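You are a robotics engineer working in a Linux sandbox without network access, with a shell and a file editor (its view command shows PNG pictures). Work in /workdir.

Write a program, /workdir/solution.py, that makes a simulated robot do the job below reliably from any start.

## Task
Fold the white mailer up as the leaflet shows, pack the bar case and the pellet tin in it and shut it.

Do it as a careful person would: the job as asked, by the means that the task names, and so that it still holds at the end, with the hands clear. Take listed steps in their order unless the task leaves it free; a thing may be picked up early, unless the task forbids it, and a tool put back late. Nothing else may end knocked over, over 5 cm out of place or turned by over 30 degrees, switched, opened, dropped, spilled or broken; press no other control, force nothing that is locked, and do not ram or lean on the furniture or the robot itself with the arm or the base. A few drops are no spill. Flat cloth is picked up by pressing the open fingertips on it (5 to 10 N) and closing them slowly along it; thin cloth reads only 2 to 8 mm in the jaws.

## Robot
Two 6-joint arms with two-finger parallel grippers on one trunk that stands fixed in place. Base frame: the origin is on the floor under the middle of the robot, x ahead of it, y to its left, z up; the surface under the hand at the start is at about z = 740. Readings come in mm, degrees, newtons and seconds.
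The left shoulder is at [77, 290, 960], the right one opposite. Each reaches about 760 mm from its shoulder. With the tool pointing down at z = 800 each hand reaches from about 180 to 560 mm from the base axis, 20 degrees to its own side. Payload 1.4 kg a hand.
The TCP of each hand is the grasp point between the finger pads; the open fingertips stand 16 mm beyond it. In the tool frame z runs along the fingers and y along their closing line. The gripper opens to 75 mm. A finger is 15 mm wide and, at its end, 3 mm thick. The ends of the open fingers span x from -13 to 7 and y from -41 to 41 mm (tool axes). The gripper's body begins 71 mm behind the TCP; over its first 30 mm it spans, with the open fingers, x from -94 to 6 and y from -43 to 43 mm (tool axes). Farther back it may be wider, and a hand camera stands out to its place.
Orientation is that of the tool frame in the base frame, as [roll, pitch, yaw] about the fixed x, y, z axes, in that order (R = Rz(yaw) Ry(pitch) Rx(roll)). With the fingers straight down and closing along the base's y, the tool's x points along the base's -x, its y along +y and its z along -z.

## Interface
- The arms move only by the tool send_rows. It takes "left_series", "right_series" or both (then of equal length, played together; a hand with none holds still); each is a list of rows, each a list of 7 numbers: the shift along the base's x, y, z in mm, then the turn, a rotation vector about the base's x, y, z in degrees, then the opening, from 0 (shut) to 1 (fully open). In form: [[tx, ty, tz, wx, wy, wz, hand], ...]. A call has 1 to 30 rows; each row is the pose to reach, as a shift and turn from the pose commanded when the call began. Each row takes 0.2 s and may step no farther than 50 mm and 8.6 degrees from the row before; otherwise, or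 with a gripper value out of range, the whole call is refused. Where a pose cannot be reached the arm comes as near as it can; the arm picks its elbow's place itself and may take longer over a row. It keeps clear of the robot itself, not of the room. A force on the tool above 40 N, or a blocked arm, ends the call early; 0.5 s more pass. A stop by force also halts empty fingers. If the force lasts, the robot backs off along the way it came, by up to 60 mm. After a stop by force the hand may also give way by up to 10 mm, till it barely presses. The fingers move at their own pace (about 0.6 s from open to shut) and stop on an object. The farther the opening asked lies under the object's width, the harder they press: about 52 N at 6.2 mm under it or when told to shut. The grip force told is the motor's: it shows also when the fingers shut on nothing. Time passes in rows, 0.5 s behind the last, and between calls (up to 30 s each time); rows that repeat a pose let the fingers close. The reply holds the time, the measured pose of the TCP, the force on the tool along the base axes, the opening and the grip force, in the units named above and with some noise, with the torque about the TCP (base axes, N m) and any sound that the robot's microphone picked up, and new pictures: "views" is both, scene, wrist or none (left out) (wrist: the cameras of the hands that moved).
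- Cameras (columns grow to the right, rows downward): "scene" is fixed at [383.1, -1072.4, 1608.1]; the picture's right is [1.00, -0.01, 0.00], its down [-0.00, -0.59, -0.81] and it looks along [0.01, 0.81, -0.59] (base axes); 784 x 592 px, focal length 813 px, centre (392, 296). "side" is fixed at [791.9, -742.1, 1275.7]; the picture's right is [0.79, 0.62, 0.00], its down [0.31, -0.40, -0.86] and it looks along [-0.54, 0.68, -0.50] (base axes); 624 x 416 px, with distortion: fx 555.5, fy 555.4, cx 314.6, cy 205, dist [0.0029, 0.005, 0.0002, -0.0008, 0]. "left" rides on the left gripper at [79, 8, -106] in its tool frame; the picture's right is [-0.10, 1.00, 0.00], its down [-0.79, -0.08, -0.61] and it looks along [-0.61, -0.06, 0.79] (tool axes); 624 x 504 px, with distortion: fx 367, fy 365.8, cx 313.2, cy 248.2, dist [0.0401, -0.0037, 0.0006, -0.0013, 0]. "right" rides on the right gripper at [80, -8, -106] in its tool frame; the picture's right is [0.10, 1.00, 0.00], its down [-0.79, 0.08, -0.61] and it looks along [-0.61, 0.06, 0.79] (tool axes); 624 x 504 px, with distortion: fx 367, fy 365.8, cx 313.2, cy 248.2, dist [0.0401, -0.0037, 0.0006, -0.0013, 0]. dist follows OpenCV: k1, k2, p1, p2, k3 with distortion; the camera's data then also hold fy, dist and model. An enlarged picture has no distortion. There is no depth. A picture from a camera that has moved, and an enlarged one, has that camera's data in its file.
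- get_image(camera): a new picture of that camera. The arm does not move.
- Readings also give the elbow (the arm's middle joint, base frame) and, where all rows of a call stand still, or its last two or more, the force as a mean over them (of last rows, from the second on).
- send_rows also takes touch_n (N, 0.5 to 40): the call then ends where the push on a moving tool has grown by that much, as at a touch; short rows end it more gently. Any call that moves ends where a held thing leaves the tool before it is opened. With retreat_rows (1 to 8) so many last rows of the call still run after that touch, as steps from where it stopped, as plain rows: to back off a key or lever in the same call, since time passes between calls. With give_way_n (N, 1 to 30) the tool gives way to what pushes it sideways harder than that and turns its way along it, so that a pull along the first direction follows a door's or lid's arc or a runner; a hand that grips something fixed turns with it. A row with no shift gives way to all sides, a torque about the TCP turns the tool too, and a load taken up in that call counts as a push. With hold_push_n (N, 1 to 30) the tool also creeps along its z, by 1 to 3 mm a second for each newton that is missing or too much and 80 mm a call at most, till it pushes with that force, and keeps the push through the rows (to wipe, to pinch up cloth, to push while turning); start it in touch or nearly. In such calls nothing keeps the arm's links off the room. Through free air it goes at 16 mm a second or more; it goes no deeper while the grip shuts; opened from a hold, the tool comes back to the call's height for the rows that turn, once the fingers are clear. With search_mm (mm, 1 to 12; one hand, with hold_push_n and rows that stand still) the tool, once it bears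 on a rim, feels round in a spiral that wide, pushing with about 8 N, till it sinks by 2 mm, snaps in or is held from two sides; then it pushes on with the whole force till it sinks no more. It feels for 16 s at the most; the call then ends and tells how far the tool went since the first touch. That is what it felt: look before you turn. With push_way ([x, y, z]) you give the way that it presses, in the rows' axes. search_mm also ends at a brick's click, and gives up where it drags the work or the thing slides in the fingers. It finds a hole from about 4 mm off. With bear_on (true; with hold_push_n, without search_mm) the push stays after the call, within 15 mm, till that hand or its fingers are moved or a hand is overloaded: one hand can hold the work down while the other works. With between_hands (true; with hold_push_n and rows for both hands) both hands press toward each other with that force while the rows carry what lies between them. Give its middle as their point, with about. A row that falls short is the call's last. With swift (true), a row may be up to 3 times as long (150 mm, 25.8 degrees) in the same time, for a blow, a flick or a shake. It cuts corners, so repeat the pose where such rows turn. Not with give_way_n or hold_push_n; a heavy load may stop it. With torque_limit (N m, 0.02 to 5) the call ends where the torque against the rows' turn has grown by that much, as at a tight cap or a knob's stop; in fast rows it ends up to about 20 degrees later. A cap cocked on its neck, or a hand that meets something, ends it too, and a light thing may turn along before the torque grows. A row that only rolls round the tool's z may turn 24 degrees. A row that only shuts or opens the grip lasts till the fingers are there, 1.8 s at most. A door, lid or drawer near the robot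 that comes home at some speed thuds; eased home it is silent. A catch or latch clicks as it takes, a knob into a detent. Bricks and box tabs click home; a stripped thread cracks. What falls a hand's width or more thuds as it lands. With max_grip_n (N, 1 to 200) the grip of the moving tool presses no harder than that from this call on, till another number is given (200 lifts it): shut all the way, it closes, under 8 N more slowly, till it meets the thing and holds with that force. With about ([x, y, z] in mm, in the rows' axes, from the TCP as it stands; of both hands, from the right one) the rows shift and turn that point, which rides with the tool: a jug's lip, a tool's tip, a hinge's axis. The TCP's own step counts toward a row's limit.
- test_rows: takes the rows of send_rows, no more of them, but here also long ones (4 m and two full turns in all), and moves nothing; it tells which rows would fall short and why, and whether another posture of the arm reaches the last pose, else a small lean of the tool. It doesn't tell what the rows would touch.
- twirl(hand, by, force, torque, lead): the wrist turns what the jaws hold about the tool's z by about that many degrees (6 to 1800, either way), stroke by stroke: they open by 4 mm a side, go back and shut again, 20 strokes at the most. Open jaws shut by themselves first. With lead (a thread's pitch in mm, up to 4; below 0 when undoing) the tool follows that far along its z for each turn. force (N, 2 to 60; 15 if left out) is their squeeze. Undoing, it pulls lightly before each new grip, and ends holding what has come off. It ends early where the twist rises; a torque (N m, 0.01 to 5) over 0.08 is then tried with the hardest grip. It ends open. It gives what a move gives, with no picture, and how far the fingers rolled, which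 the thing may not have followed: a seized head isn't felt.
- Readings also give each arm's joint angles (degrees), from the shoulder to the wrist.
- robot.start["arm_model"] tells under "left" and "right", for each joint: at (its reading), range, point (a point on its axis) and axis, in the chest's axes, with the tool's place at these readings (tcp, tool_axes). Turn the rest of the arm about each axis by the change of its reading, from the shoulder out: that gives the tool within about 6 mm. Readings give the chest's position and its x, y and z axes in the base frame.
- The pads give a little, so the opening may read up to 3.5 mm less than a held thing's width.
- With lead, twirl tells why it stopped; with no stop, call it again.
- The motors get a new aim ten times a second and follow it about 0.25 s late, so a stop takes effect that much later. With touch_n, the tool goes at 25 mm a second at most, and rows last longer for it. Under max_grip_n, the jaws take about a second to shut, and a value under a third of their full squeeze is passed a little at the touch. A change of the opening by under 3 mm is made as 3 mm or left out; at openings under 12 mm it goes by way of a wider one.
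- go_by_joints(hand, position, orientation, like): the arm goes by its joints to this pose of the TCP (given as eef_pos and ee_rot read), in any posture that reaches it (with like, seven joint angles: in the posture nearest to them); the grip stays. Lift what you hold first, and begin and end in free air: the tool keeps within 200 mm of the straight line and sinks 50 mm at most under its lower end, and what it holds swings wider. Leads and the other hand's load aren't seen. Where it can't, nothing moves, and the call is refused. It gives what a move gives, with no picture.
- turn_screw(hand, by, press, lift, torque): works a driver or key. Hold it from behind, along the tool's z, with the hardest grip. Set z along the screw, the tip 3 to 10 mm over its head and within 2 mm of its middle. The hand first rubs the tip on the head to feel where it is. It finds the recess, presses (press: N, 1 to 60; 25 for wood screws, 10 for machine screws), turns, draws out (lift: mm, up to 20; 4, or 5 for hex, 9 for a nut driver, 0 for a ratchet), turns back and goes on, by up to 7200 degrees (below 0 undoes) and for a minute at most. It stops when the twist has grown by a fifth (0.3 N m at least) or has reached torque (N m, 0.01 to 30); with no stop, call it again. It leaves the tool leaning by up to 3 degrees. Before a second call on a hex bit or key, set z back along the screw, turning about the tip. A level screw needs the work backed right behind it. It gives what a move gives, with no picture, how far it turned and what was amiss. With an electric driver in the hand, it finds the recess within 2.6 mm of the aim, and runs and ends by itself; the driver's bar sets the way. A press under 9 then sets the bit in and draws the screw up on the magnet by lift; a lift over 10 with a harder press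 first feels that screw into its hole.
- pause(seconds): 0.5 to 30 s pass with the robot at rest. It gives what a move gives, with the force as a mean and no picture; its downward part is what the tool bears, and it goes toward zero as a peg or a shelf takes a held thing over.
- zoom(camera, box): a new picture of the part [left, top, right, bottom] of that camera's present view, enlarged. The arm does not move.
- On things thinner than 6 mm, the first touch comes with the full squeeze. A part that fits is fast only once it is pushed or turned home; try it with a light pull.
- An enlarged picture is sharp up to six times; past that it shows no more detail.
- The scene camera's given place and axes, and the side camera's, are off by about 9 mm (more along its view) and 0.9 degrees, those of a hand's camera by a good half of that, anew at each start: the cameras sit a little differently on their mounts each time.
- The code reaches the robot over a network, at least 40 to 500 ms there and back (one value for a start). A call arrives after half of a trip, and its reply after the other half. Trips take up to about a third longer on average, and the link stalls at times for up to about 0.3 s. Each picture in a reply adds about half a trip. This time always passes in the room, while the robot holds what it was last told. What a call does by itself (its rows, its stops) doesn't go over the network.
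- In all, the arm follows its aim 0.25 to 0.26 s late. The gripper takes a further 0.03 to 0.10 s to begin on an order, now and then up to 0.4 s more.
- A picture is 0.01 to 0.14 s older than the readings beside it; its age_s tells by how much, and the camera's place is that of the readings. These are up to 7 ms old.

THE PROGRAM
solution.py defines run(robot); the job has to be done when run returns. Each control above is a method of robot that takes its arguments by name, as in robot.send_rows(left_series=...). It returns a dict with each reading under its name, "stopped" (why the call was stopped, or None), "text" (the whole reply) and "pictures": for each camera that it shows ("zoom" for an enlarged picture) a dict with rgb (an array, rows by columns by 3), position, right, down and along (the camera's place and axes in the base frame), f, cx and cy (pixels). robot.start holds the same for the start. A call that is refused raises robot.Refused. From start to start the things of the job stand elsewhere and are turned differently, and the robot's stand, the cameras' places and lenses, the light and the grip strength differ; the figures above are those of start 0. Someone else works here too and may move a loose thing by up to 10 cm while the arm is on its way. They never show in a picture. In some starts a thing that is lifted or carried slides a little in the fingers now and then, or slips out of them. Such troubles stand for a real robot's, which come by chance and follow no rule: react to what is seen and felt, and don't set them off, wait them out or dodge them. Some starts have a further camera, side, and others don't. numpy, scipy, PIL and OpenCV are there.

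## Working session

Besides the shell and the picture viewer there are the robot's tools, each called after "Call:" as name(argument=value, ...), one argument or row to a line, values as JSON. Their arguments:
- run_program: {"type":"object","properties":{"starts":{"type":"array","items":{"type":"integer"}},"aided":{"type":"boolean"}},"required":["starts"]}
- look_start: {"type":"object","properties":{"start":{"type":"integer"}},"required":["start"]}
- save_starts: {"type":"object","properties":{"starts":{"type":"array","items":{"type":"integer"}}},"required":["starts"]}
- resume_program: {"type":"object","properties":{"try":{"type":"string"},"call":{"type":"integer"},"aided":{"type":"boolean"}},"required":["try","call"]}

Start 0 reads:
clock: 0.0
left_eef_pos: [306.3, 134.3, 999.9]
left_ee_rot: [179.8, 0.2, 179.8]
left_ft_force: [-0.2, -0.8, 0.3]
left_torque: [-0.03, -0.03, 0.02]
left_gripper_width: 75.0
left_grip_force: 0.1
left_joint angles: [29.9, 13.8, 0.0, 84.5, 81.6, 90.2, 29.7]
left_elbow: [132.1, 259.1, 1215.9]
right_eef_pos: [371.2, -202.2, 952.0]
right_ee_rot: [179.7, 0.0, 180.0]
right_ft_force: [0.6, 0.2, 0.8]
right_torque: [-0.02, 0.0, -0.01]
right_gripper_width: 75.0
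right_grip_force: 0.0
right_joint angles: [15.3, 21.4, 0.0, 85.5, 73.1, 89.8, 15.3]
right_elbow: [172.1, -269.1, 1205.9]
chest position: [-0.1, 0.1, 960.1]
chest axes: [[1.0, -0.0002, 0.0], [0.0002, 1.0, 0.0], [0.0, 0.0, 1.0]]
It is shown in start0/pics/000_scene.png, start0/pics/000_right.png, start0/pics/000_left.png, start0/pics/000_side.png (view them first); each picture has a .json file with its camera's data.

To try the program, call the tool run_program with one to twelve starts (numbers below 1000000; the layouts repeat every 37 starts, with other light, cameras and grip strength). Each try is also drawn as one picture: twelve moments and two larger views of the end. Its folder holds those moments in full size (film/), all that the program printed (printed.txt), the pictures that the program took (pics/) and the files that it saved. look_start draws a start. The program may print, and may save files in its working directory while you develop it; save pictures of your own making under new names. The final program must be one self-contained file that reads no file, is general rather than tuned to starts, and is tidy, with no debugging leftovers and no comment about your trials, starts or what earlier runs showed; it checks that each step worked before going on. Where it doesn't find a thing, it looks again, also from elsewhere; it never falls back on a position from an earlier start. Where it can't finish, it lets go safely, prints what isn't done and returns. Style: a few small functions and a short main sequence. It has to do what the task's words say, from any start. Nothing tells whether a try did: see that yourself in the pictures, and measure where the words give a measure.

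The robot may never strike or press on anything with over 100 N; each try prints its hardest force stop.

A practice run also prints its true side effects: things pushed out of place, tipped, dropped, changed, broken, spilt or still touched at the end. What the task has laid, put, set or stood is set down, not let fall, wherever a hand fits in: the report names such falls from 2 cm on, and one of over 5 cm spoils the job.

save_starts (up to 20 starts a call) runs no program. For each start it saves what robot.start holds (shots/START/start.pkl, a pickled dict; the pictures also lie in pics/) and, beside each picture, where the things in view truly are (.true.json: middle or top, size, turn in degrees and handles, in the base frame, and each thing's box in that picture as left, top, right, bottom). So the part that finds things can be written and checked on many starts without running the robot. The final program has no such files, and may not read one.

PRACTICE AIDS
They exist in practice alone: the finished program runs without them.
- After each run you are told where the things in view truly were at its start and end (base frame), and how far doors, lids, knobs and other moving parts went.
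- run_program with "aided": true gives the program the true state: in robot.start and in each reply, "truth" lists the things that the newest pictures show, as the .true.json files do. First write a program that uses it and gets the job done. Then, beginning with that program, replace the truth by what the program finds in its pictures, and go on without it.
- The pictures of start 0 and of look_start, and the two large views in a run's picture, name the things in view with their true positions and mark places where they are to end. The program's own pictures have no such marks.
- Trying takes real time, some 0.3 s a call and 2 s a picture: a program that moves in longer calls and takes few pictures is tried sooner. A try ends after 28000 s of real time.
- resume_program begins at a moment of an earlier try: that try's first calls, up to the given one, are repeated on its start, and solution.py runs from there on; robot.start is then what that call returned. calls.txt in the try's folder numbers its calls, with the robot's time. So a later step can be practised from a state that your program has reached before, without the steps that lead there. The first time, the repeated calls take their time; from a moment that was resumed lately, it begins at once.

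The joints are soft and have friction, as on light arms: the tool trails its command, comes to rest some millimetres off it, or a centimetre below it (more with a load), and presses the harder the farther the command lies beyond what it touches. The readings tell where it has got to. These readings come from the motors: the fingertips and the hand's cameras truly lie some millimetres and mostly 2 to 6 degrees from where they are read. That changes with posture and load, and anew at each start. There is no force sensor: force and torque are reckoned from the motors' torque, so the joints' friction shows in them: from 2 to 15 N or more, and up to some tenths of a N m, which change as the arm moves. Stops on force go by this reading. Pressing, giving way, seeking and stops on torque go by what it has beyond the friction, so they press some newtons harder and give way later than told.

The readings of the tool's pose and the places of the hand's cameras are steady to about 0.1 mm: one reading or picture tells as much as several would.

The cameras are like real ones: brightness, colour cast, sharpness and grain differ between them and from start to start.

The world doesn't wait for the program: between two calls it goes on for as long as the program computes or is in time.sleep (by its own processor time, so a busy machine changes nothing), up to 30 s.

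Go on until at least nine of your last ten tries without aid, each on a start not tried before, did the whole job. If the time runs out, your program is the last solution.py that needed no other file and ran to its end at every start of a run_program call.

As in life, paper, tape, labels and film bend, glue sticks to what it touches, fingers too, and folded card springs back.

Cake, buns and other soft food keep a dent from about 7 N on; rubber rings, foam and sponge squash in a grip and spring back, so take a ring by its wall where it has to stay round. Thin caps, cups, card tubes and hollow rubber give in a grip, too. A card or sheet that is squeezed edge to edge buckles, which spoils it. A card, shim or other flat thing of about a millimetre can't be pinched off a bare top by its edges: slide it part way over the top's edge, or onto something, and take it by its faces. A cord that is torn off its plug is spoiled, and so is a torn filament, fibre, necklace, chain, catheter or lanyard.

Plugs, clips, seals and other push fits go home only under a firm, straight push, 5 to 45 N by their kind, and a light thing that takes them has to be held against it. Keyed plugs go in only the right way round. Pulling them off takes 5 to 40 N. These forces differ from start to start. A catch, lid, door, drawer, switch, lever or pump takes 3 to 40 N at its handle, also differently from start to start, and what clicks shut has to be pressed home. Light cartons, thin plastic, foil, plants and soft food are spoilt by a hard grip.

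```bash
cd /workdir; ls -laR . | head -50; cat start0/pics/*.json; python3 --version; nproc; free -g
```

```text
.:
total 16
drwxr-xr-x  4 agent agent 4096 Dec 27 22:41 .
drwxr-xr-x 22 root  root  4096 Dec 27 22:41 ..
drwxr-xr-x  2 agent agent 4096 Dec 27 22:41 pics
drwxr-xr-x  3 agent agent 4096 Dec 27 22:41 start0

./pics:
total 8
drwxr-xr-x 2 agent agent 4096 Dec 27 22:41 .
drwxr-xr-x 4 agent agent 4096 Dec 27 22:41 ..

./start0:
total 12
drwxr-xr-x 3 agent agent 4096 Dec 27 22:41 .
drwxr-xr-x 4 agent agent 4096 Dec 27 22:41 ..
drwxr-xr-x 2 agent agent 4096 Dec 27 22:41 pics

./start0/pics:
total 1992
drwxr-xr-x 2 agent agent   4096 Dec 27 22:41 .
drwxr-xr-x 3 agent agent   4096 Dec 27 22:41 ..
-rw-r--r-- 1 agent agent    274 Jan  1  1970 000_left.json
-rw-r--r-- 1 agent agent 372780 Jan  1  1970 000_left.png
-rw-r--r-- 1 agent agent    276 Jan  1  1970 000_right.json
-rw-r--r-- 1 agent agent 457717 Jan  1  1970 000_right.png
-rw-r--r-- 1 agent agent    193 Jan  1  1970 000_scene.json
-rw-r--r-- 1 agent agent 753315 Jan  1  1970 000_scene.png
-rw-r--r-- 1 agent agent    269 Jan  1  1970 000_side.json
-rw-r--r-- 1 agent agent 423555 Jan  1  1970 000_side.png
{"position": [226.2, 141.7, 1105.3], "right": [0.1009, 0.9949, 0.0026], "down": [0.7841, -0.0811, 0.6153], "along": [0.6124, -0.06, -0.7883], "f": 367.0, "cx": 313.2, "cy": 248.2, "fy": 365.8, "dist": [0.0401, -0.0037, 0.0006, -0.0013, 0], "model": "radial", "age_s": 0.047}{"position": [291.1, -210.8, 1057.8], "right": [-0.0967, 0.9953, 0.0038], "down": [0.7861, 0.0741, 0.6137], "along": [0.6105, 0.0624, -0.7896], "f": 367.0, "cx": 313.2, "cy": 248.2, "fy": 365.8, "dist": [0.0401, -0.0037, 0.0006, -0.0013, 0], "model": "radial", "age_s": 0.044}{"position": [383.1, -1072.4, 1608.1], "right": [1.0, -0.007, 0.0], "down":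 [-0.0041, -0.592, -0.8059], "along": [0.0056, 0.8059, -0.5921], "f": 813.3, "cx": 392.0, "cy": 296.0, "age_s": 0.033}{"position": [791.9, -742.1, 1275.7], "right": [0.785, 0.6195, 0.0], "down": [0.3122, -0.3957, -0.8637], "along": [-0.535, 0.678, -0.504], "f": 555.5, "cx": 314.6, "cy": 205.0, "fy": 555.4, "dist": [0.0029, 0.005, 0.0002, -0.0008, 0], "model": "radial", "age_s": 0.034}Python 3.13.15
2
               total        used        free      shared  buff/cache   available
Mem:               3           0           3           0           0           3
Swap:              0           0           0
```

View /workdir/start0/pics/000_scene.png

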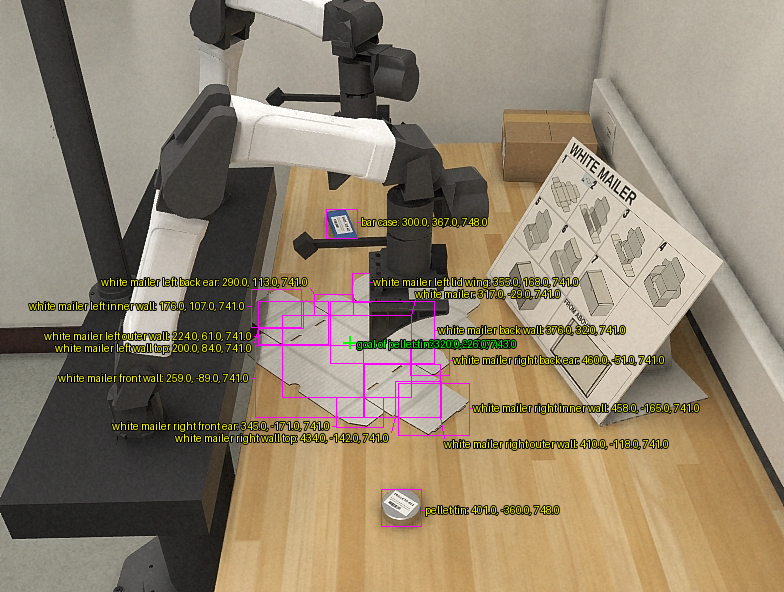

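View /workdir/start0/pics/000_right.png

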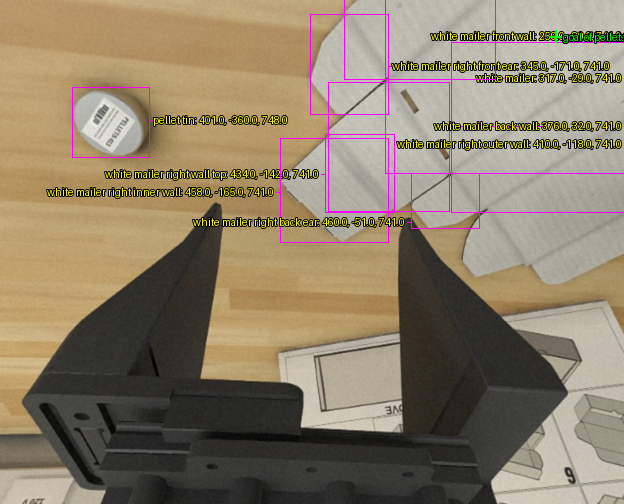

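View /workdir/start0/pics/000_left.png

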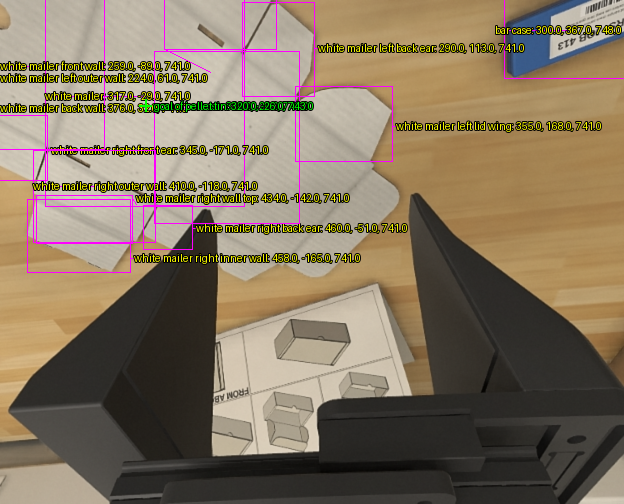

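View /workdir/start0/pics/000_side.png

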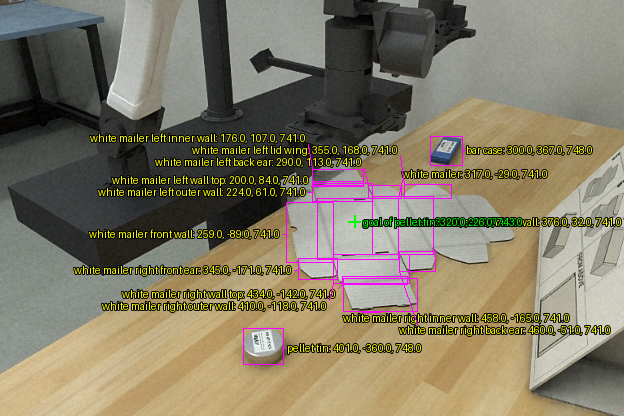

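Call:
save_starts(
  starts=[0,1,2,3,4,5,6,7,8,9,10,11,12,13,14,15,16,17,18,19],
)

```text
shots/0: start.pkl, pics/000_scene.true.json, pics/000_right.true.json, pics/000_left.true.json, pics/000_side.true.json
shots/1: start.pkl, pics/000_scene.true.json, pics/000_right.true.json, pics/000_left.true.json, pics/000_side.true.json
shots/2: start.pkl, pics/000_scene.true.json, pics/000_right.true.json, pics/000_left.true.json, pics/000_side.true.json
shots/3: start.pkl, pics/000_scene.true.json, pics/000_right.true.json, pics/000_left.true.json, pics/000_side.true.json
shots/4: start.pkl, pics/000_scene.true.json, pics/000_right.true.json, pics/000_left.true.json, pics/000_side.true.json
shots/5: start.pkl, pics/000_scene.true.json, pics/000_right.true.json, pics/000_left.true.json, pics/000_side.true.json
shots/6: start.pkl, pics/000_scene.true.json, pics/000_right.true.json, pics/000_left.true.json, pics/000_side.true.json
shots/7: start.pkl, pics/000_scene.true.json, pics/000_right.true.json, pics/000_left.true.json, pics/000_side.true.json
shots/8: start.pkl, pics/000_scene.true.json, pics/000_right.true.json, pics/000_left.true.json, pics/000_side.true.json
shots/9: start.pkl, pics/000_scene.true.json, pics/000_right.true.json, pics/000_left.true.json, pics/000_side.true.json
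shots/10: start.pkl, pics/000_scene.true.json, pics/000_right.true.json, pics/000_left.true.json, pics/000_side.true.json
shots/11: start.pkl, pics/000_scene.true.json, pics/000_right.true.json, pics/000_left.true.json, pics/000_side.true.json
shots/12: start.pkl, pics/000_scene.true.json, pics/000_right.true.json, pics/000_left.true.json, pics/000_side.true.json
shots/13: start.pkl, pics/000_scene.true.json, pics/000_right.true.json, pics/000_left.true.json, pics/000_side.true.json
shots/14: start.pkl, pics/000_scene.true.json, pics/000_right.true.json, pics/000_left.true.json, pics/000_side.true.json
shots/15: start.pkl, pics/000_scene.true.json, pics/000_right.true.json, pics/000_left.true.json, pics/000_side.true.json
shots/16: start.pkl, pics/000_scene.true.json, pics/000_right.true.json, pics/000_left.true.json, pics/000_side.true.json
shots/17: start.pkl, pics/000_scene.true.json, pics/000_right.true.json, pics/000_left.true.json, pics/000_side.true.json
shots/18: start.pkl, pics/000_scene.true.json, pics/000_right.true.json, pics/000_left.true.json, pics/000_side.true.json
shots/19: start.pkl, pics/000_scene.true.json, pics/000_right.true.json, pics/000_left.true.json, pics/000_side.true.json
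```

Call:
save_starts(
  starts=[20,21,22,23,24,25,26,27,28,29,30,31,32,33,34,35,36],
)

```text
shots/20: start.pkl, pics/000_scene.true.json, pics/000_right.true.json, pics/000_left.true.json, pics/000_side.true.json
shots/21: start.pkl, pics/000_scene.true.json, pics/000_right.true.json, pics/000_left.true.json, pics/000_side.true.json
shots/22: start.pkl, pics/000_scene.true.json, pics/000_right.true.json, pics/000_left.true.json, pics/000_side.true.json
shots/23: start.pkl, pics/000_scene.true.json, pics/000_right.true.json, pics/000_left.true.json, pics/000_side.true.json
shots/24: start.pkl, pics/000_scene.true.json, pics/000_right.true.json, pics/000_left.true.json, pics/000_side.true.json
shots/25: start.pkl, pics/000_scene.true.json, pics/000_right.true.json, pics/000_left.true.json, pics/000_side.true.json
shots/26: start.pkl, pics/000_scene.true.json, pics/000_right.true.json, pics/000_left.true.json, pics/000_side.true.json
shots/27: start.pkl, pics/000_scene.true.json, pics/000_right.true.json, pics/000_left.true.json, pics/000_side.true.json
shots/28: start.pkl, pics/000_scene.true.json, pics/000_right.true.json, pics/000_left.true.json, pics/000_side.true.json
shots/29: start.pkl, pics/000_scene.true.json, pics/000_right.true.json, pics/000_left.true.json, pics/000_side.true.json
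shots/30: start.pkl, pics/000_scene.true.json, pics/000_right.true.json, pics/000_left.true.json, pics/000_side.true.json
shots/31: start.pkl, pics/000_scene.true.json, pics/000_right.true.json, pics/000_left.true.json, pics/000_side.true.json
shots/32: start.pkl, pics/000_scene.true.json, pics/000_right.true.json, pics/000_left.true.json, pics/000_side.true.json
shots/33: start.pkl, pics/000_scene.true.json, pics/000_right.true.json, pics/000_left.true.json, pics/000_side.true.json
shots/34: start.pkl, pics/000_scene.true.json, pics/000_right.true.json, pics/000_left.true.json, pics/000_side.true.json
shots/35: start.pkl, pics/000_scene.true.json, pics/000_right.true.json, pics/000_left.true.json, pics/000_side.true.json
shots/36: start.pkl, pics/000_scene.true.json, pics/000_right.true.json, pics/000_left.true.json, pics/000_side.true.json
```

```bash
cd /workdir; ls shots/0 shots/0/pics; cat shots/0/pics/000_scene.true.json; echo; python3 -c "
import pickle
d=pickle.load(open('shots/0/start.pkl','rb'))
for k,v in d.items():
    if k=='pictures':
        for c,p in v.items():
            print(c,{a:(b if a!='rgb' else b.shape) for a,b in p.items()})
    else: print(k,':',v)
"; pip list 2>/dev/null
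```

```text
shots/0:
pics
start.pkl

shots/0/pics:
000_left.json
000_left.png
000_left.true.json
000_right.json
000_right.png
000_right.true.json
000_scene.json
000_scene.png
000_scene.true.json
000_side.json
000_side.png
000_side.true.json
{"time_s": 0.0, "things": [{"name": "white mailer", "centre": [317.0, -29.0, 741.0], "size": [196.0, 108.0, 3.0], "yaw": -44.0, "tilt": 0, "foot_top_z": [740.0, 743.0], "box": [282, 315, 411, 397]}, {"name": "bar case", "centre": [300.0, 367.0, 748.0], "size": [126.0, 43.0, 17.0], "yaw": -77.0, "tilt": 0, "foot_top_z": [740.0, 757.0], "box": [326, 209, 357, 238]}, {"name": "white mailer inside", "top": [320.0, -26.0, 743.0], "size": [152.0, 81.0], "yaw": -44.0}, {"name": "pellet tin", "centre": [401.0, -360.0, 748.0], "size": [52.0, 52.0, 17.0], "yaw": -40.0, "tilt": 0, "foot_top_z": [740.0, 757.0], "box": [381, 489, 421, 526]}, {"name": "white mailer right front ear", "centre": [345.0, -171.0, 741.0], "handles": [[361.0, -181.0, 741.0]], "moves": "turns", "axis": [-0.69, -0.72, 0.0], "pivot": [326.0, -156.0, 741.0], "now": -0.0, "shut_open": [90.0, 0.0], "box": [336, 397, 383, 427]}, {"name": "white mailer right wall top", "centre": [434.0, -142.0, 741.0], "moves": "turns", "axis": [-0.69, -0.72, 0.0], "pivot": [432.0, -139.0, 741.0], "now": 0.0, "shut_open": [90.0, 0.0], "box": [395, 381, 441, 417]}, {"name": "white mailer right outer wall", "centre": [410.0, -118.0, 741.0], "moves": "turns", "axis": [-0.69, -0.72, 0.0], "pivot": [388.0, -97.0, 741.0], "now": -0.0, "shut_open": [90.0, 0.0], "box": [364, 364, 440, 417]}, {"name": "white mailer right inner wall", "centre": [458.0, -165.0, 741.0], "handles": [[474.0, -180.0, 741.0]], "moves": "turns", "axis": [-0.69, -0.72, 0.0], "pivot": [437.0, -144.0, 741.0], "now": 0.0, "shut_open":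 [90.0, 0.0], "box": [398, 383, 469, 435]}, {"name": "white mailer left back ear", "centre": [290.0, 113.0, 741.0], "handles": [[274.0, 123.0, 741.0]], "moves": "turns", "axis": [0.69, 0.72, 0.0], "pivot": [308.0, 98.0, 741.0], "now": 0.0, "shut_open": [90.0, 0.0], "box": [314, 294, 353, 315]}, {"name": "white mailer left lid wing", "centre": [355.0, 168.0, 741.0], "handles": [[347.0, 191.0, 741.0]], "moves": "turns", "axis": [0.69, 0.72, 0.0], "pivot": [370.0, 151.0, 741.0], "now": 0.0, "shut_open": [90.0, 0.0], "box": [352, 273, 369, 302]}, {"name": "white mailer front wall", "centre": [259.0, -89.0, 741.0], "moves": "turns", "axis": [-0.72, 0.69, 0.0], "pivot": [280.0, -68.0, 741.0], "now": 0.0, "shut_open": [90.0, 0.0], "box": [255, 345, 363, 417]}, {"name": "white mailer right back ear", "centre": [460.0, -51.0, 741.0], "handles": [[471.0, -67.0, 741.0]], "moves": "turns", "axis": [-0.69, -0.72, 0.0], "pivot": [445.0, -33.0, 741.0], "now": 0.0, "shut_open": [90.0, 0.0], "box": [410, 346, 449, 375]}, {"name": "white mailer left outer wall", "centre": [224.0, 61.0, 741.0], "moves": "turns", "axis": [0.69, 0.72, 0.0], "pivot": [246.0, 39.0, 741.0], "now": -0.0, "shut_open": [90.0, 0.0], "box": [258, 301, 328, 344]}, {"name": "white mailer left wall top", "centre": [200.0, 84.0, 741.0], "moves": "turns", "axis": [0.69, 0.72, 0.0], "pivot": [203.0, 82.0, 741.0], "now": 0.0, "shut_open": [90.0, 0.0], "box": [258, 301, 303, 328]}, {"name": "white mailer back wall", "centre": [376.0, 32.0, 741.0], "moves": "turns", "axis": [0.72, -0.69, 0.0], "pivot": [355.0, 10.0, 741.0], "now": -0.0, "shut_open": [90.0, 0.0], "box": [330, 301, 434, 363]}, {"name": "white mailer left inner wall", "centre": [176.0, 107.0, 741.0], "handles": [[160.0, 123.0, 741.0]], "moves": "turns", "axis":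 [0.69, 0.72, 0.0], "pivot": [198.0, 86.0, 741.0], "now": 0.0, "shut_open": [90.0, 0.0], "box": [251, 289, 301, 327]}]}
stopped : None
text : clock: 0.0
left_eef_pos: [306.3, 134.3, 999.9]
left_ee_rot: [179.8, 0.2, 179.8]
left_ft_force: [-0.2, -0.8, 0.3]
left_torque: [-0.03, -0.03, 0.02]
left_gripper_width: 75.0
left_grip_force: 0.1
left_joint angles: [29.9, 13.8, 0.0, 84.5, 81.6, 90.2, 29.7]
left_elbow: [132.1, 259.1, 1215.9]
right_eef_pos: [371.2, -202.2, 952.0]
right_ee_rot: [179.7, 0.0, 180.0]
right_ft_force: [0.6, 0.2, 0.8]
right_torque: [-0.02, 0.0, -0.01]
right_gripper_width: 75.0
right_grip_force: 0.0
right_joint angles: [15.3, 21.4, 0.0, 85.5, 73.1, 89.8, 15.3]
right_elbow: [172.1, -269.1, 1205.9]
chest position: [-0.1, 0.1, 960.1]
chest axes: [[1.0, -0.0002, 0.0], [0.0002, 1.0, 0.0], [0.0, 0.0, 1.0]]
clock : 0.0
left_eef_pos : [306.3, 134.3, 999.9]
left_ee_rot : [179.8, 0.2, 179.8]
left_ft_force : [-0.2, -0.8, 0.3]
left_torque : [-0.03, -0.03, 0.02]
left_gripper_width : 75.0
left_grip_force : 0.1
left_joint angles : [29.9, 13.8, 0.0, 84.5, 81.6, 90.2, 29.7]
left_elbow : [132.1, 259.1, 1215.9]
right_eef_pos : [371.2, -202.2, 952.0]
right_ee_rot : [179.7, 0.0, 180.0]
right_ft_force : [0.6, 0.2, 0.8]
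right_torque : [-0.02, 0.0, -0.01]
right_gripper_width : 75.0
right_grip_force : 0.0
right_joint angles : [15.3, 21.4, 0.0, 85.5, 73.1, 89.8, 15.3]
right_elbow : [172.1, -269.1, 1205.9]
chest position : [-0.1, 0.1, 960.1]
chest axes : [[1.0, -0.0002, 0.0], [0.0002, 1.0, 0.0], [0.0, 0.0, 1.0]]
scene {'position': array([  383.1, -1072.4,  1608.1]), 'right': array([ 1.   , -0.007,  0.   ]), 'down': array([-0.0041, -0.592 , -0.8059]), 'along': array([ 0.0056,  0.8059, -0.5921]), 'f': 813.3, 'cx': 392.0, 'cy': 296.0, 'age_s': 0.033, 'rgb': (592, 784, 3)}
right {'position': array([ 291.1, -210.8, 1057.8]), 'right': array([-0.0967,  0.9953,  0.0038]), 'down': array([0.7861, 0.0741, 0.6137]), 'along': array([ 0.6105,  0.0624, -0.7896]), 'f': 367.0, 'cx': 313.2, 'cy': 248.2, 'fy': 365.8, 'dist': array([ 0.0401, -0.0037,  0.0006, -0.0013,  0.    ]), 'model': 'radial', 'age_s': 0.044, 'rgb': (504, 624, 3)}
left {'position': array([ 226.2,  141.7, 1105.3]), 'right': array([0.1009, 0.9949, 0.0026]), 'down': array([ 0.7841, -0.0811,  0.6153]), 'along': array([ 0.6124, -0.06  , -0.7883]), 'f': 367.0, 'cx': 313.2, 'cy': 248.2, 'fy': 365.8, 'dist': array([ 0.0401, -0.0037,  0.0006, -0.0013,  0.    ]), 'model': 'radial', 'age_s': 0.047, 'rgb': (504, 624, 3)}
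side {'position': array([ 791.9, -742.1, 1275.7]), 'right': array([0.785 , 0.6195, 0.    ]), 'down': array([ 0.3122, -0.3957, -0.8637]), 'along': array([-0.535,  0.678, -0.504]), 'f': 555.5, 'cx': 314.6, 'cy': 205.0, 'fy': 555.4, 'dist': array([ 0.0029,  0.005 ,  0.0002, -0.0008,  0.    ]), 'model': 'radial', 'age_s': 0.034, 'rgb': (416, 624, 3)}
arm_model : {'left': {'at': [29.86, 13.78, 0.0, 84.53, 81.61, 90.25, 29.72], 'range': [[-148.0, 173.0], [-88.0, 118.0], [0.0, 0.0], [2.0, 175.0], [-88.0, 88.0], [2.0, 178.0], [-118.0, 118.0]], 'point': [[60.0, 300.0, -40.9], [77.3, 290.0, 0.0], [77.3, 290.0, 0.0], [131.9, 258.7, 256.4], [349.6, 133.7, 280.4], [384.0, 114.0, 206.4], [349.9, 133.8, 171.1]], 'axis': [[0.0, 0.0, -1.0], [0.4979, 0.8672, 0.0], [0.0, 0.0, 0.0], [0.4979, 0.8672, 0.0], [0.4979, 0.8672, 0.0], [0.8672, -0.4979, 0.0014], [-0.0034, -0.0031, 1.0]], 'slides': [False, False, False, False, False, False, False], 'tcp': [306.3, 134.3, 39.9], 'tool_axes': [[-1.0, 0.0025, -0.0034], [0.0025, 1.0, 0.0031], [0.0034, 0.0031, -1.0]]}, 'right': {'at': [15.31, 21.37, 0.0, 85.47, 73.06, 89.75, 15.3], 'range': [[-148.0, 173.0], [-88.0, 118.0], [0.0, 0.0], [2.0, 175.0], [-88.0, 88.0], [2.0, 178.0], [-118.0, 118.0]], 'point': [[60.0, -300.0, -40.9], [79.3, -294.7, 0.0], [79.3, -294.7, 0.0], [172.1, -269.3, 245.9], [415.0, -202.8, 232.3], [453.2, -192.3, 158.4], [415.1, -202.6, 123.0]], 'axis': [[0.0, 0.0, 1.0], [-0.2641, 0.9645, 0.0], [0.0, 0.0, 0.0], [-0.2641, 0.9645, 0.0], [-0.2641, 0.9645, 0.0], [-0.9645, -0.2641, -0.0017], [0.0005, 0.0046, -1.0]], 'slides': [False, False, False, False, False, False, False], 'tcp': [371.2, -202.0, -8.0], 'tool_axes': [[-1.0, -0.0002, -0.0005], [-0.0002, 1.0, 0.0046], [0.0005, 0.0046, -1.0]]}}
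```

```bash
cd /workdir; python3 -c "
import json,pickle,glob
for s in range(37):
    T={}
    for f in glob.glob(f'shots/{s}/pics/*.true.json'):
        for t in json.load(open(f))['things']: T[t['name']]=t
    d=pickle.load(open(f'shots/{s}/start.pkl','rb'))
    print(s,[ (k,T[k].get('centre',T[k].get('top')),T[k]['size'],T[k]['yaw']) for k in T if 'moves' not in T[k]], len(T), list(d['pictures']))
"
python3 -c "
from PIL import Image
W=Image.new('RGB',(784*3,592*3))
for i in range(9):
    W.paste(Image.open(f'shots/{i}/pics/000_scene.png'),(784*(i%3),592*(i//3)))
W.save('/tmp/m.png')
"; python3 -c "import numpy,scipy,cv2,PIL;print(numpy.__version__,scipy.__version__,cv2.__version__,PIL.__version__)"; python3 -c "import matplotlib; print(matplotlib.__version__)"; python3 -c "import mujoco"; which gcc g++
```

```text
0 [('white mailer', [317.0, -29.0, 741.0], [196.0, 108.0, 3.0], -44.0), ('bar case', [300.0, 367.0, 748.0], [126.0, 43.0, 17.0], -77.0), ('white mailer inside', [320.0, -26.0, 743.0], [152.0, 81.0], -44.0), ('pellet tin', [401.0, -360.0, 748.0], [52.0, 52.0, 17.0], -40.0)] 16 ['scene', 'right', 'left', 'side']
1 [('white mailer', [446.0, -101.0, 741.0], [196.0, 108.0, 3.0], -36.0), ('bar case', [391.0, 205.0, 748.0], [126.0, 43.0, 17.0], -145.0), ('white mailer inside', [449.0, -98.0, 743.0], [152.0, 81.0], -36.0), ('pellet tin', [405.0, -374.0, 748.0], [52.0, 52.0, 17.0], -153.0)] 16 ['scene', 'right', 'left', 'side']
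2 [('white mailer', [392.0, -37.0, 741.0], [196.0, 108.0, 3.0], -101.0), ('bar case', [518.0, 257.0, 748.0], [126.0, 43.0, 17.0], -82.0), ('white mailer inside', [396.0, -38.0, 743.0], [152.0, 81.0], -101.0), ('pellet tin', [383.0, -373.0, 748.0], [52.0, 52.0, 17.0], 151.0)] 16 ['scene', 'right', 'left', 'side']
3 [('white mailer', [483.0, -65.0, 741.0], [196.0, 108.0, 3.0], 2.0), ('bar case', [363.0, 310.0, 748.0], [126.0, 43.0, 17.0], 138.0), ('white mailer inside', [483.0, -61.0, 743.0], [152.0, 81.0], 2.0), ('pellet tin', [533.0, -338.0, 748.0], [52.0, 52.0, 17.0], -179.0)] 16 ['scene', 'right', 'left', 'side']
4 [('white mailer', [445.0, -132.0, 741.0], [196.0, 108.0, 3.0], -118.0), ('bar case', [571.0, 193.0, 748.0], [126.0, 43.0, 17.0], -64.0), ('white mailer inside', [449.0, -134.0, 743.0], [152.0, 81.0], -118.0), ('pellet tin', [498.0, -456.0, 748.0], [52.0, 52.0, 17.0], 138.0)] 9 ['scene', 'right', 'left', 'side']
5 [('white mailer', [391.0, -150.0, 741.0], [196.0, 108.0, 3.0], -172.0), ('bar case', [364.0, 141.0, 748.0], [126.0, 43.0, 17.0], -75.0), ('white mailer inside', [392.0, -154.0, 743.0], [152.0, 81.0], -172.0), ('pellet tin', [284.0, -482.0, 748.0], [52.0, 52.0, 17.0], -37.0)] 16 ['scene', 'right', 'left', 'side']
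6 [('white mailer', [381.0, -90.0, 741.0], [196.0, 108.0, 3.0], -152.0), ('bar case', [241.0, 170.0, 748.0], [126.0, 43.0, 17.0], 152.0), ('white mailer inside', [383.0, -93.0, 743.0], [152.0, 81.0], -152.0), ('pellet tin', [352.0, -415.0, 748.0], [52.0, 52.0, 17.0], 158.0)] 16 ['scene', 'right', 'left', 'side']
7 [('white mailer', [409.0, 101.0, 741.0], [196.0, 108.0, 3.0], -136.0), ('bar case', [244.0, 333.0, 748.0], [126.0, 43.0, 17.0], -136.0), ('white mailer inside', [412.0, 98.0, 743.0], [152.0, 81.0], -136.0), ('pellet tin', [288.0, -140.0, 748.0], [52.0, 52.0, 17.0], 99.0)] 16 ['scene', 'right', 'left', 'side']
8 [('white mailer', [457.0, -141.0, 741.0], [196.0, 108.0, 3.0], -122.0), ('bar case', [524.0, 249.0, 748.0], [126.0, 43.0, 17.0], 125.0), ('white mailer inside', [461.0, -143.0, 743.0], [152.0, 81.0], -122.0), ('pellet tin', [541.0, -434.0, 748.0], [52.0, 52.0, 17.0], 19.0)] 9 ['scene', 'right', 'left', 'side']
9 [('white mailer', [399.0, 31.0, 741.0], [196.0, 108.0, 3.0], -97.0), ('bar case', [554.0, 251.0, 748.0], [126.0, 43.0, 17.0], -100.0), ('white mailer inside', [403.0, 31.0, 743.0], [152.0, 81.0], -97.0), ('pellet tin', [410.0, -388.0, 748.0], [52.0, 52.0, 17.0], -139.0)] 16 ['scene', 'right', 'left', 'side']
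10 [('white mailer', [324.0, -133.0, 741.0], [196.0, 108.0, 3.0], -20.0), ('bar case', [345.0, 254.0, 748.0], [126.0, 43.0, 17.0], -24.0), ('white mailer inside', [326.0, -130.0, 743.0], [152.0, 81.0], -20.0), ('pellet tin', [258.0, -318.0, 748.0], [52.0, 52.0, 17.0], 175.0)] 16 ['scene', 'right', 'left', 'side']
11 [('white mailer', [395.0, 51.0, 741.0], [196.0, 108.0, 3.0], -20.0), ('bar case', [361.0, 461.0, 748.0], [126.0, 43.0, 17.0], 179.0), ('white mailer inside', [397.0, 55.0, 743.0], [152.0, 81.0], -20.0), ('pellet tin', [345.0, -191.0, 748.0], [52.0, 52.0, 17.0], -72.0)] 16 ['scene', 'right', 'left', 'side']
12 [('white mailer', [402.0, -111.0, 741.0], [196.0, 108.0, 3.0], -140.0), ('bar case', [490.0, 208.0, 748.0], [126.0, 43.0, 17.0], 85.0), ('white mailer inside', [405.0, -114.0, 743.0], [152.0, 81.0], -140.0), ('pellet tin', [456.0, -500.0, 748.0], [52.0, 52.0, 17.0], 46.0)] 16 ['scene', 'right', 'left', 'side']
13 [('white mailer', [324.0, 10.0, 741.0], [196.0, 108.0, 3.0], -97.0), ('bar case', [430.0, 322.0, 748.0], [126.0, 43.0, 17.0], -153.0), ('white mailer inside', [328.0, 10.0, 743.0], [152.0, 81.0], -97.0), ('pellet tin', [478.0, -222.0, 748.0], [52.0, 52.0, 17.0], -60.0)] 16 ['scene', 'right', 'left', 'side']
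14 [('white mailer', [428.0, 92.0, 741.0], [196.0, 108.0, 3.0], -49.0), ('bar case', [429.0, 391.0, 748.0], [126.0, 43.0, 17.0], -119.0), ('white mailer inside', [431.0, 95.0, 743.0], [152.0, 81.0], -49.0), ('pellet tin', [350.0, -211.0, 748.0], [52.0, 52.0, 17.0], -96.0)] 16 ['scene', 'right', 'left', 'side']
15 [('white mailer', [428.0, 60.0, 741.0], [196.0, 108.0, 3.0], -149.0), ('bar case', [562.0, 292.0, 748.0], [126.0, 43.0, 17.0], -57.0), ('white mailer inside', [430.0, 57.0, 743.0], [152.0, 81.0], -149.0), ('pellet tin', [343.0, -308.0, 748.0], [52.0, 52.0, 17.0], 123.0)] 16 ['scene', 'right', 'left', 'side']
16 [('white mailer', [393.0, 46.0, 741.0], [196.0, 108.0, 3.0], -103.0), ('bar case', [326.0, 329.0, 748.0], [126.0, 43.0, 17.0], 161.0), ('white mailer inside', [397.0, 45.0, 743.0], [152.0, 81.0], -103.0), ('pellet tin', [318.0, -239.0, 748.0], [52.0, 52.0, 17.0], 3.0)] 16 ['scene', 'right', 'left', 'side']
17 [('white mailer', [378.0, 28.0, 741.0], [196.0, 108.0, 3.0], -102.0), ('bar case', [416.0, 371.0, 748.0], [126.0, 43.0, 17.0], -145.0), ('white mailer inside', [381.0, 27.0, 743.0], [152.0, 81.0], -102.0), ('pellet tin', [482.0, -300.0, 748.0], [52.0, 52.0, 17.0], 41.0)] 16 ['scene', 'right', 'left', 'side']
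18 [('white mailer', [421.0, 50.0, 741.0], [196.0, 108.0, 3.0], -91.0), ('bar case', [316.0, 280.0, 748.0], [126.0, 43.0, 17.0], 22.0), ('white mailer inside', [425.0, 50.0, 743.0], [152.0, 81.0], -91.0), ('pellet tin', [334.0, -201.0, 748.0], [52.0, 52.0, 17.0], -62.0)] 16 ['scene', 'right', 'left', 'side']
19 [('white mailer', [430.0, 81.0, 741.0], [196.0, 108.0, 3.0], -96.0), ('bar case', [541.0, 414.0, 748.0], [126.0, 43.0, 17.0], 45.0), ('white mailer inside', [434.0, 81.0, 743.0], [152.0, 81.0], -96.0), ('pellet tin', [376.0, -247.0, 748.0], [52.0, 52.0, 17.0], 49.0)] 16 ['scene', 'right', 'left', 'side']
20 [('white mailer', [466.0, 47.0, 741.0], [196.0, 108.0, 3.0], 158.0), ('bar case', [419.0, 293.0, 748.0], [126.0, 43.0, 17.0], -116.0), ('white mailer inside', [465.0, 43.0, 743.0], [152.0, 81.0], 158.0), ('pellet tin', [518.0, -259.0, 748.0], [52.0, 52.0, 17.0], 48.0)] 16 ['scene', 'right', 'left', 'side']
21 [('white mailer', [433.0, 8.0, 741.0], [196.0, 108.0, 3.0], 160.0), ('bar case', [526.0, 309.0, 748.0], [126.0, 43.0, 17.0], -174.0), ('white mailer inside', [432.0, 4.0, 743.0], [152.0, 81.0], 160.0), ('pellet tin', [272.0, -395.0, 748.0], [52.0, 52.0, 17.0], -137.0)] 16 ['scene', 'right', 'left', 'side']
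22 [('white mailer', [350.0, -121.0, 741.0], [196.0, 108.0, 3.0], -62.0), ('bar case', [424.0, 221.0, 748.0], [126.0, 43.0, 17.0], 146.0), ('white mailer inside', [354.0, -119.0, 743.0], [152.0, 81.0], -62.0), ('pellet tin', [214.0, -352.0, 748.0], [52.0, 52.0, 17.0], -1.0)] 16 ['scene', 'right', 'left', 'side']
23 [('white mailer', [411.0, -41.0, 741.0], [196.0, 108.0, 3.0], -59.0), ('bar case', [463.0, 256.0, 748.0], [126.0, 43.0, 17.0], -31.0), ('white mailer inside', [415.0, -39.0, 743.0], [152.0, 81.0], -59.0), ('pellet tin', [497.0, -313.0, 748.0], [52.0, 52.0, 17.0], 4.0)] 16 ['scene', 'right', 'left', 'side']
24 [('white mailer', [345.0, -67.0, 741.0], [196.0, 108.0, 3.0], -90.0), ('bar case', [478.0, 192.0, 748.0], [126.0, 43.0, 17.0], -89.0), ('white mailer inside', [349.0, -66.0, 743.0], [152.0, 81.0], -90.0), ('pellet tin', [399.0, -358.0, 748.0], [52.0, 52.0, 17.0], -109.0)] 16 ['scene', 'right', 'left', 'side']
25 [('white mailer', [407.0, -8.0, 741.0], [196.0, 108.0, 3.0], -83.0), ('bar case', [676.0, 225.0, 748.0], [126.0, 43.0, 17.0], 100.0), ('white mailer inside', [411.0, -7.0, 743.0], [152.0, 81.0], -83.0), ('pellet tin', [322.0, -237.0, 748.0], [52.0, 52.0, 17.0], -14.0)] 16 ['scene', 'right', 'left', 'side']
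26 [('white mailer', [379.0, 64.0, 741.0], [196.0, 108.0, 3.0], -99.0), ('bar case', [326.0, 379.0, 748.0], [126.0, 43.0, 17.0], 152.0), ('white mailer inside', [383.0, 64.0, 743.0], [152.0, 81.0], -99.0), ('pellet tin', [451.0, -179.0, 748.0], [52.0, 52.0, 17.0], 127.0)] 16 ['scene', 'right', 'left', 'side']
27 [('white mailer', [425.0, -40.0, 741.0], [196.0, 108.0, 3.0], -76.0), ('bar case', [513.0, 325.0, 748.0], [126.0, 43.0, 17.0], 32.0), ('white mailer inside', [429.0, -39.0, 743.0], [152.0, 81.0], -76.0), ('pellet tin', [498.0, -349.0, 748.0], [52.0, 52.0, 17.0], -173.0)] 16 ['scene', 'right', 'left', 'side']
28 [('white mailer', [326.0, 132.0, 741.0], [196.0, 108.0, 3.0], -59.0), ('bar case', [354.0, 422.0, 748.0], [126.0, 43.0, 17.0], -17.0), ('white mailer inside', [330.0, 134.0, 743.0], [152.0, 81.0], -59.0), ('pellet tin', [266.0, -173.0, 748.0], [52.0, 52.0, 17.0], -136.0)] 16 ['scene', 'right', 'left', 'side']
29 [('white mailer', [295.0, -10.0, 741.0], [196.0, 108.0, 3.0], -87.0), ('bar case', [456.0, 367.0, 748.0], [126.0, 43.0, 17.0], 36.0), ('white mailer inside', [299.0, -9.0, 743.0], [152.0, 81.0], -87.0), ('pellet tin', [430.0, -239.0, 748.0], [52.0, 52.0, 17.0], 76.0)] 16 ['scene', 'right', 'left', 'side']
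30 [('white mailer', [458.0, 61.0, 741.0], [196.0, 108.0, 3.0], -119.0), ('bar case', [624.0, 416.0, 748.0], [126.0, 43.0, 17.0], -138.0), ('white mailer inside', [461.0, 59.0, 743.0], [152.0, 81.0], -119.0), ('pellet tin', [681.0, -180.0, 748.0], [52.0, 52.0, 17.0], -73.0)] 7 ['scene', 'right', 'left', 'side']
31 [('white mailer', [340.0, -176.0, 741.0], [196.0, 108.0, 3.0], -5.0), ('bar case', [277.0, 290.0, 748.0], [126.0, 43.0, 17.0], 70.0), ('white mailer inside', [340.0, -172.0, 743.0], [152.0, 81.0], -5.0), ('pellet tin', [487.0, -362.0, 748.0], [52.0, 52.0, 17.0], -113.0)] 16 ['scene', 'right', 'left', 'side']
32 [('white mailer', [377.0, -52.0, 741.0], [196.0, 108.0, 3.0], 52.0), ('bar case', [637.0, 322.0, 748.0], [126.0, 43.0, 17.0], -12.0), ('white mailer inside', [374.0, -50.0, 743.0], [152.0, 81.0], 52.0), ('pellet tin', [435.0, -285.0, 748.0], [52.0, 52.0, 17.0], -128.0)] 16 ['scene', 'right', 'left', 'side']
33 [('white mailer', [386.0, 22.0, 741.0], [196.0, 108.0, 3.0], 144.0), ('bar case', [343.0, 277.0, 748.0], [126.0, 43.0, 17.0], 143.0), ('white mailer inside', [384.0, 18.0, 743.0], [152.0, 81.0], 144.0), ('pellet tin', [352.0, -340.0, 748.0], [52.0, 52.0, 17.0], -40.0)] 16 ['scene', 'right', 'left', 'side']
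34 [('white mailer', [403.0, 5.0, 741.0], [196.0, 108.0, 3.0], -106.0), ('bar case', [349.0, 300.0, 748.0], [126.0, 43.0, 17.0], 93.0), ('white mailer inside', [407.0, 4.0, 743.0], [152.0, 81.0], -106.0), ('pellet tin', [272.0, -298.0, 748.0], [52.0, 52.0, 17.0], -3.0)] 16 ['scene', 'right', 'left', 'side']
35 [('white mailer', [405.0, 5.0, 741.0], [196.0, 108.0, 3.0], 168.0), ('bar case', [276.0, 263.0, 748.0], [126.0, 43.0, 17.0], -176.0), ('white mailer inside', [404.0, 1.0, 743.0], [152.0, 81.0], 168.0), ('pellet tin', [465.0, -329.0, 748.0], [52.0, 52.0, 17.0], -151.0)] 16 ['scene', 'right', 'left', 'side']
36 [('white mailer', [343.0, -28.0, 741.0], [196.0, 108.0, 3.0], 25.0), ('bar case', [480.0, 289.0, 748.0], [126.0, 43.0, 17.0], -110.0), ('white mailer inside', [341.0, -25.0, 743.0], [152.0, 81.0], 25.0), ('pellet tin', [451.0, -184.0, 748.0], [52.0, 52.0, 17.0], 86.0)] 16 ['scene', 'right', 'left', 'side']
2.3.5 1.16.1 4.12.0 12.3.0Traceback (most recent call last):
  File "<string>", line 1, in <module>
    import matplotlib; print(matplotlib.__version__)
    ^^^^^^^^^^^^^^^^^
ModuleNotFoundError: No module named 'matplotlib'
which: no gcc in (/usr/local/sbin:/usr/local/bin:/usr/sbin:/usr/bin:/sbin:/bin)
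which: no g++ in (/usr/local/sbin:/usr/local/bin:/usr/sbin:/usr/bin:/sbin:/bin)
```

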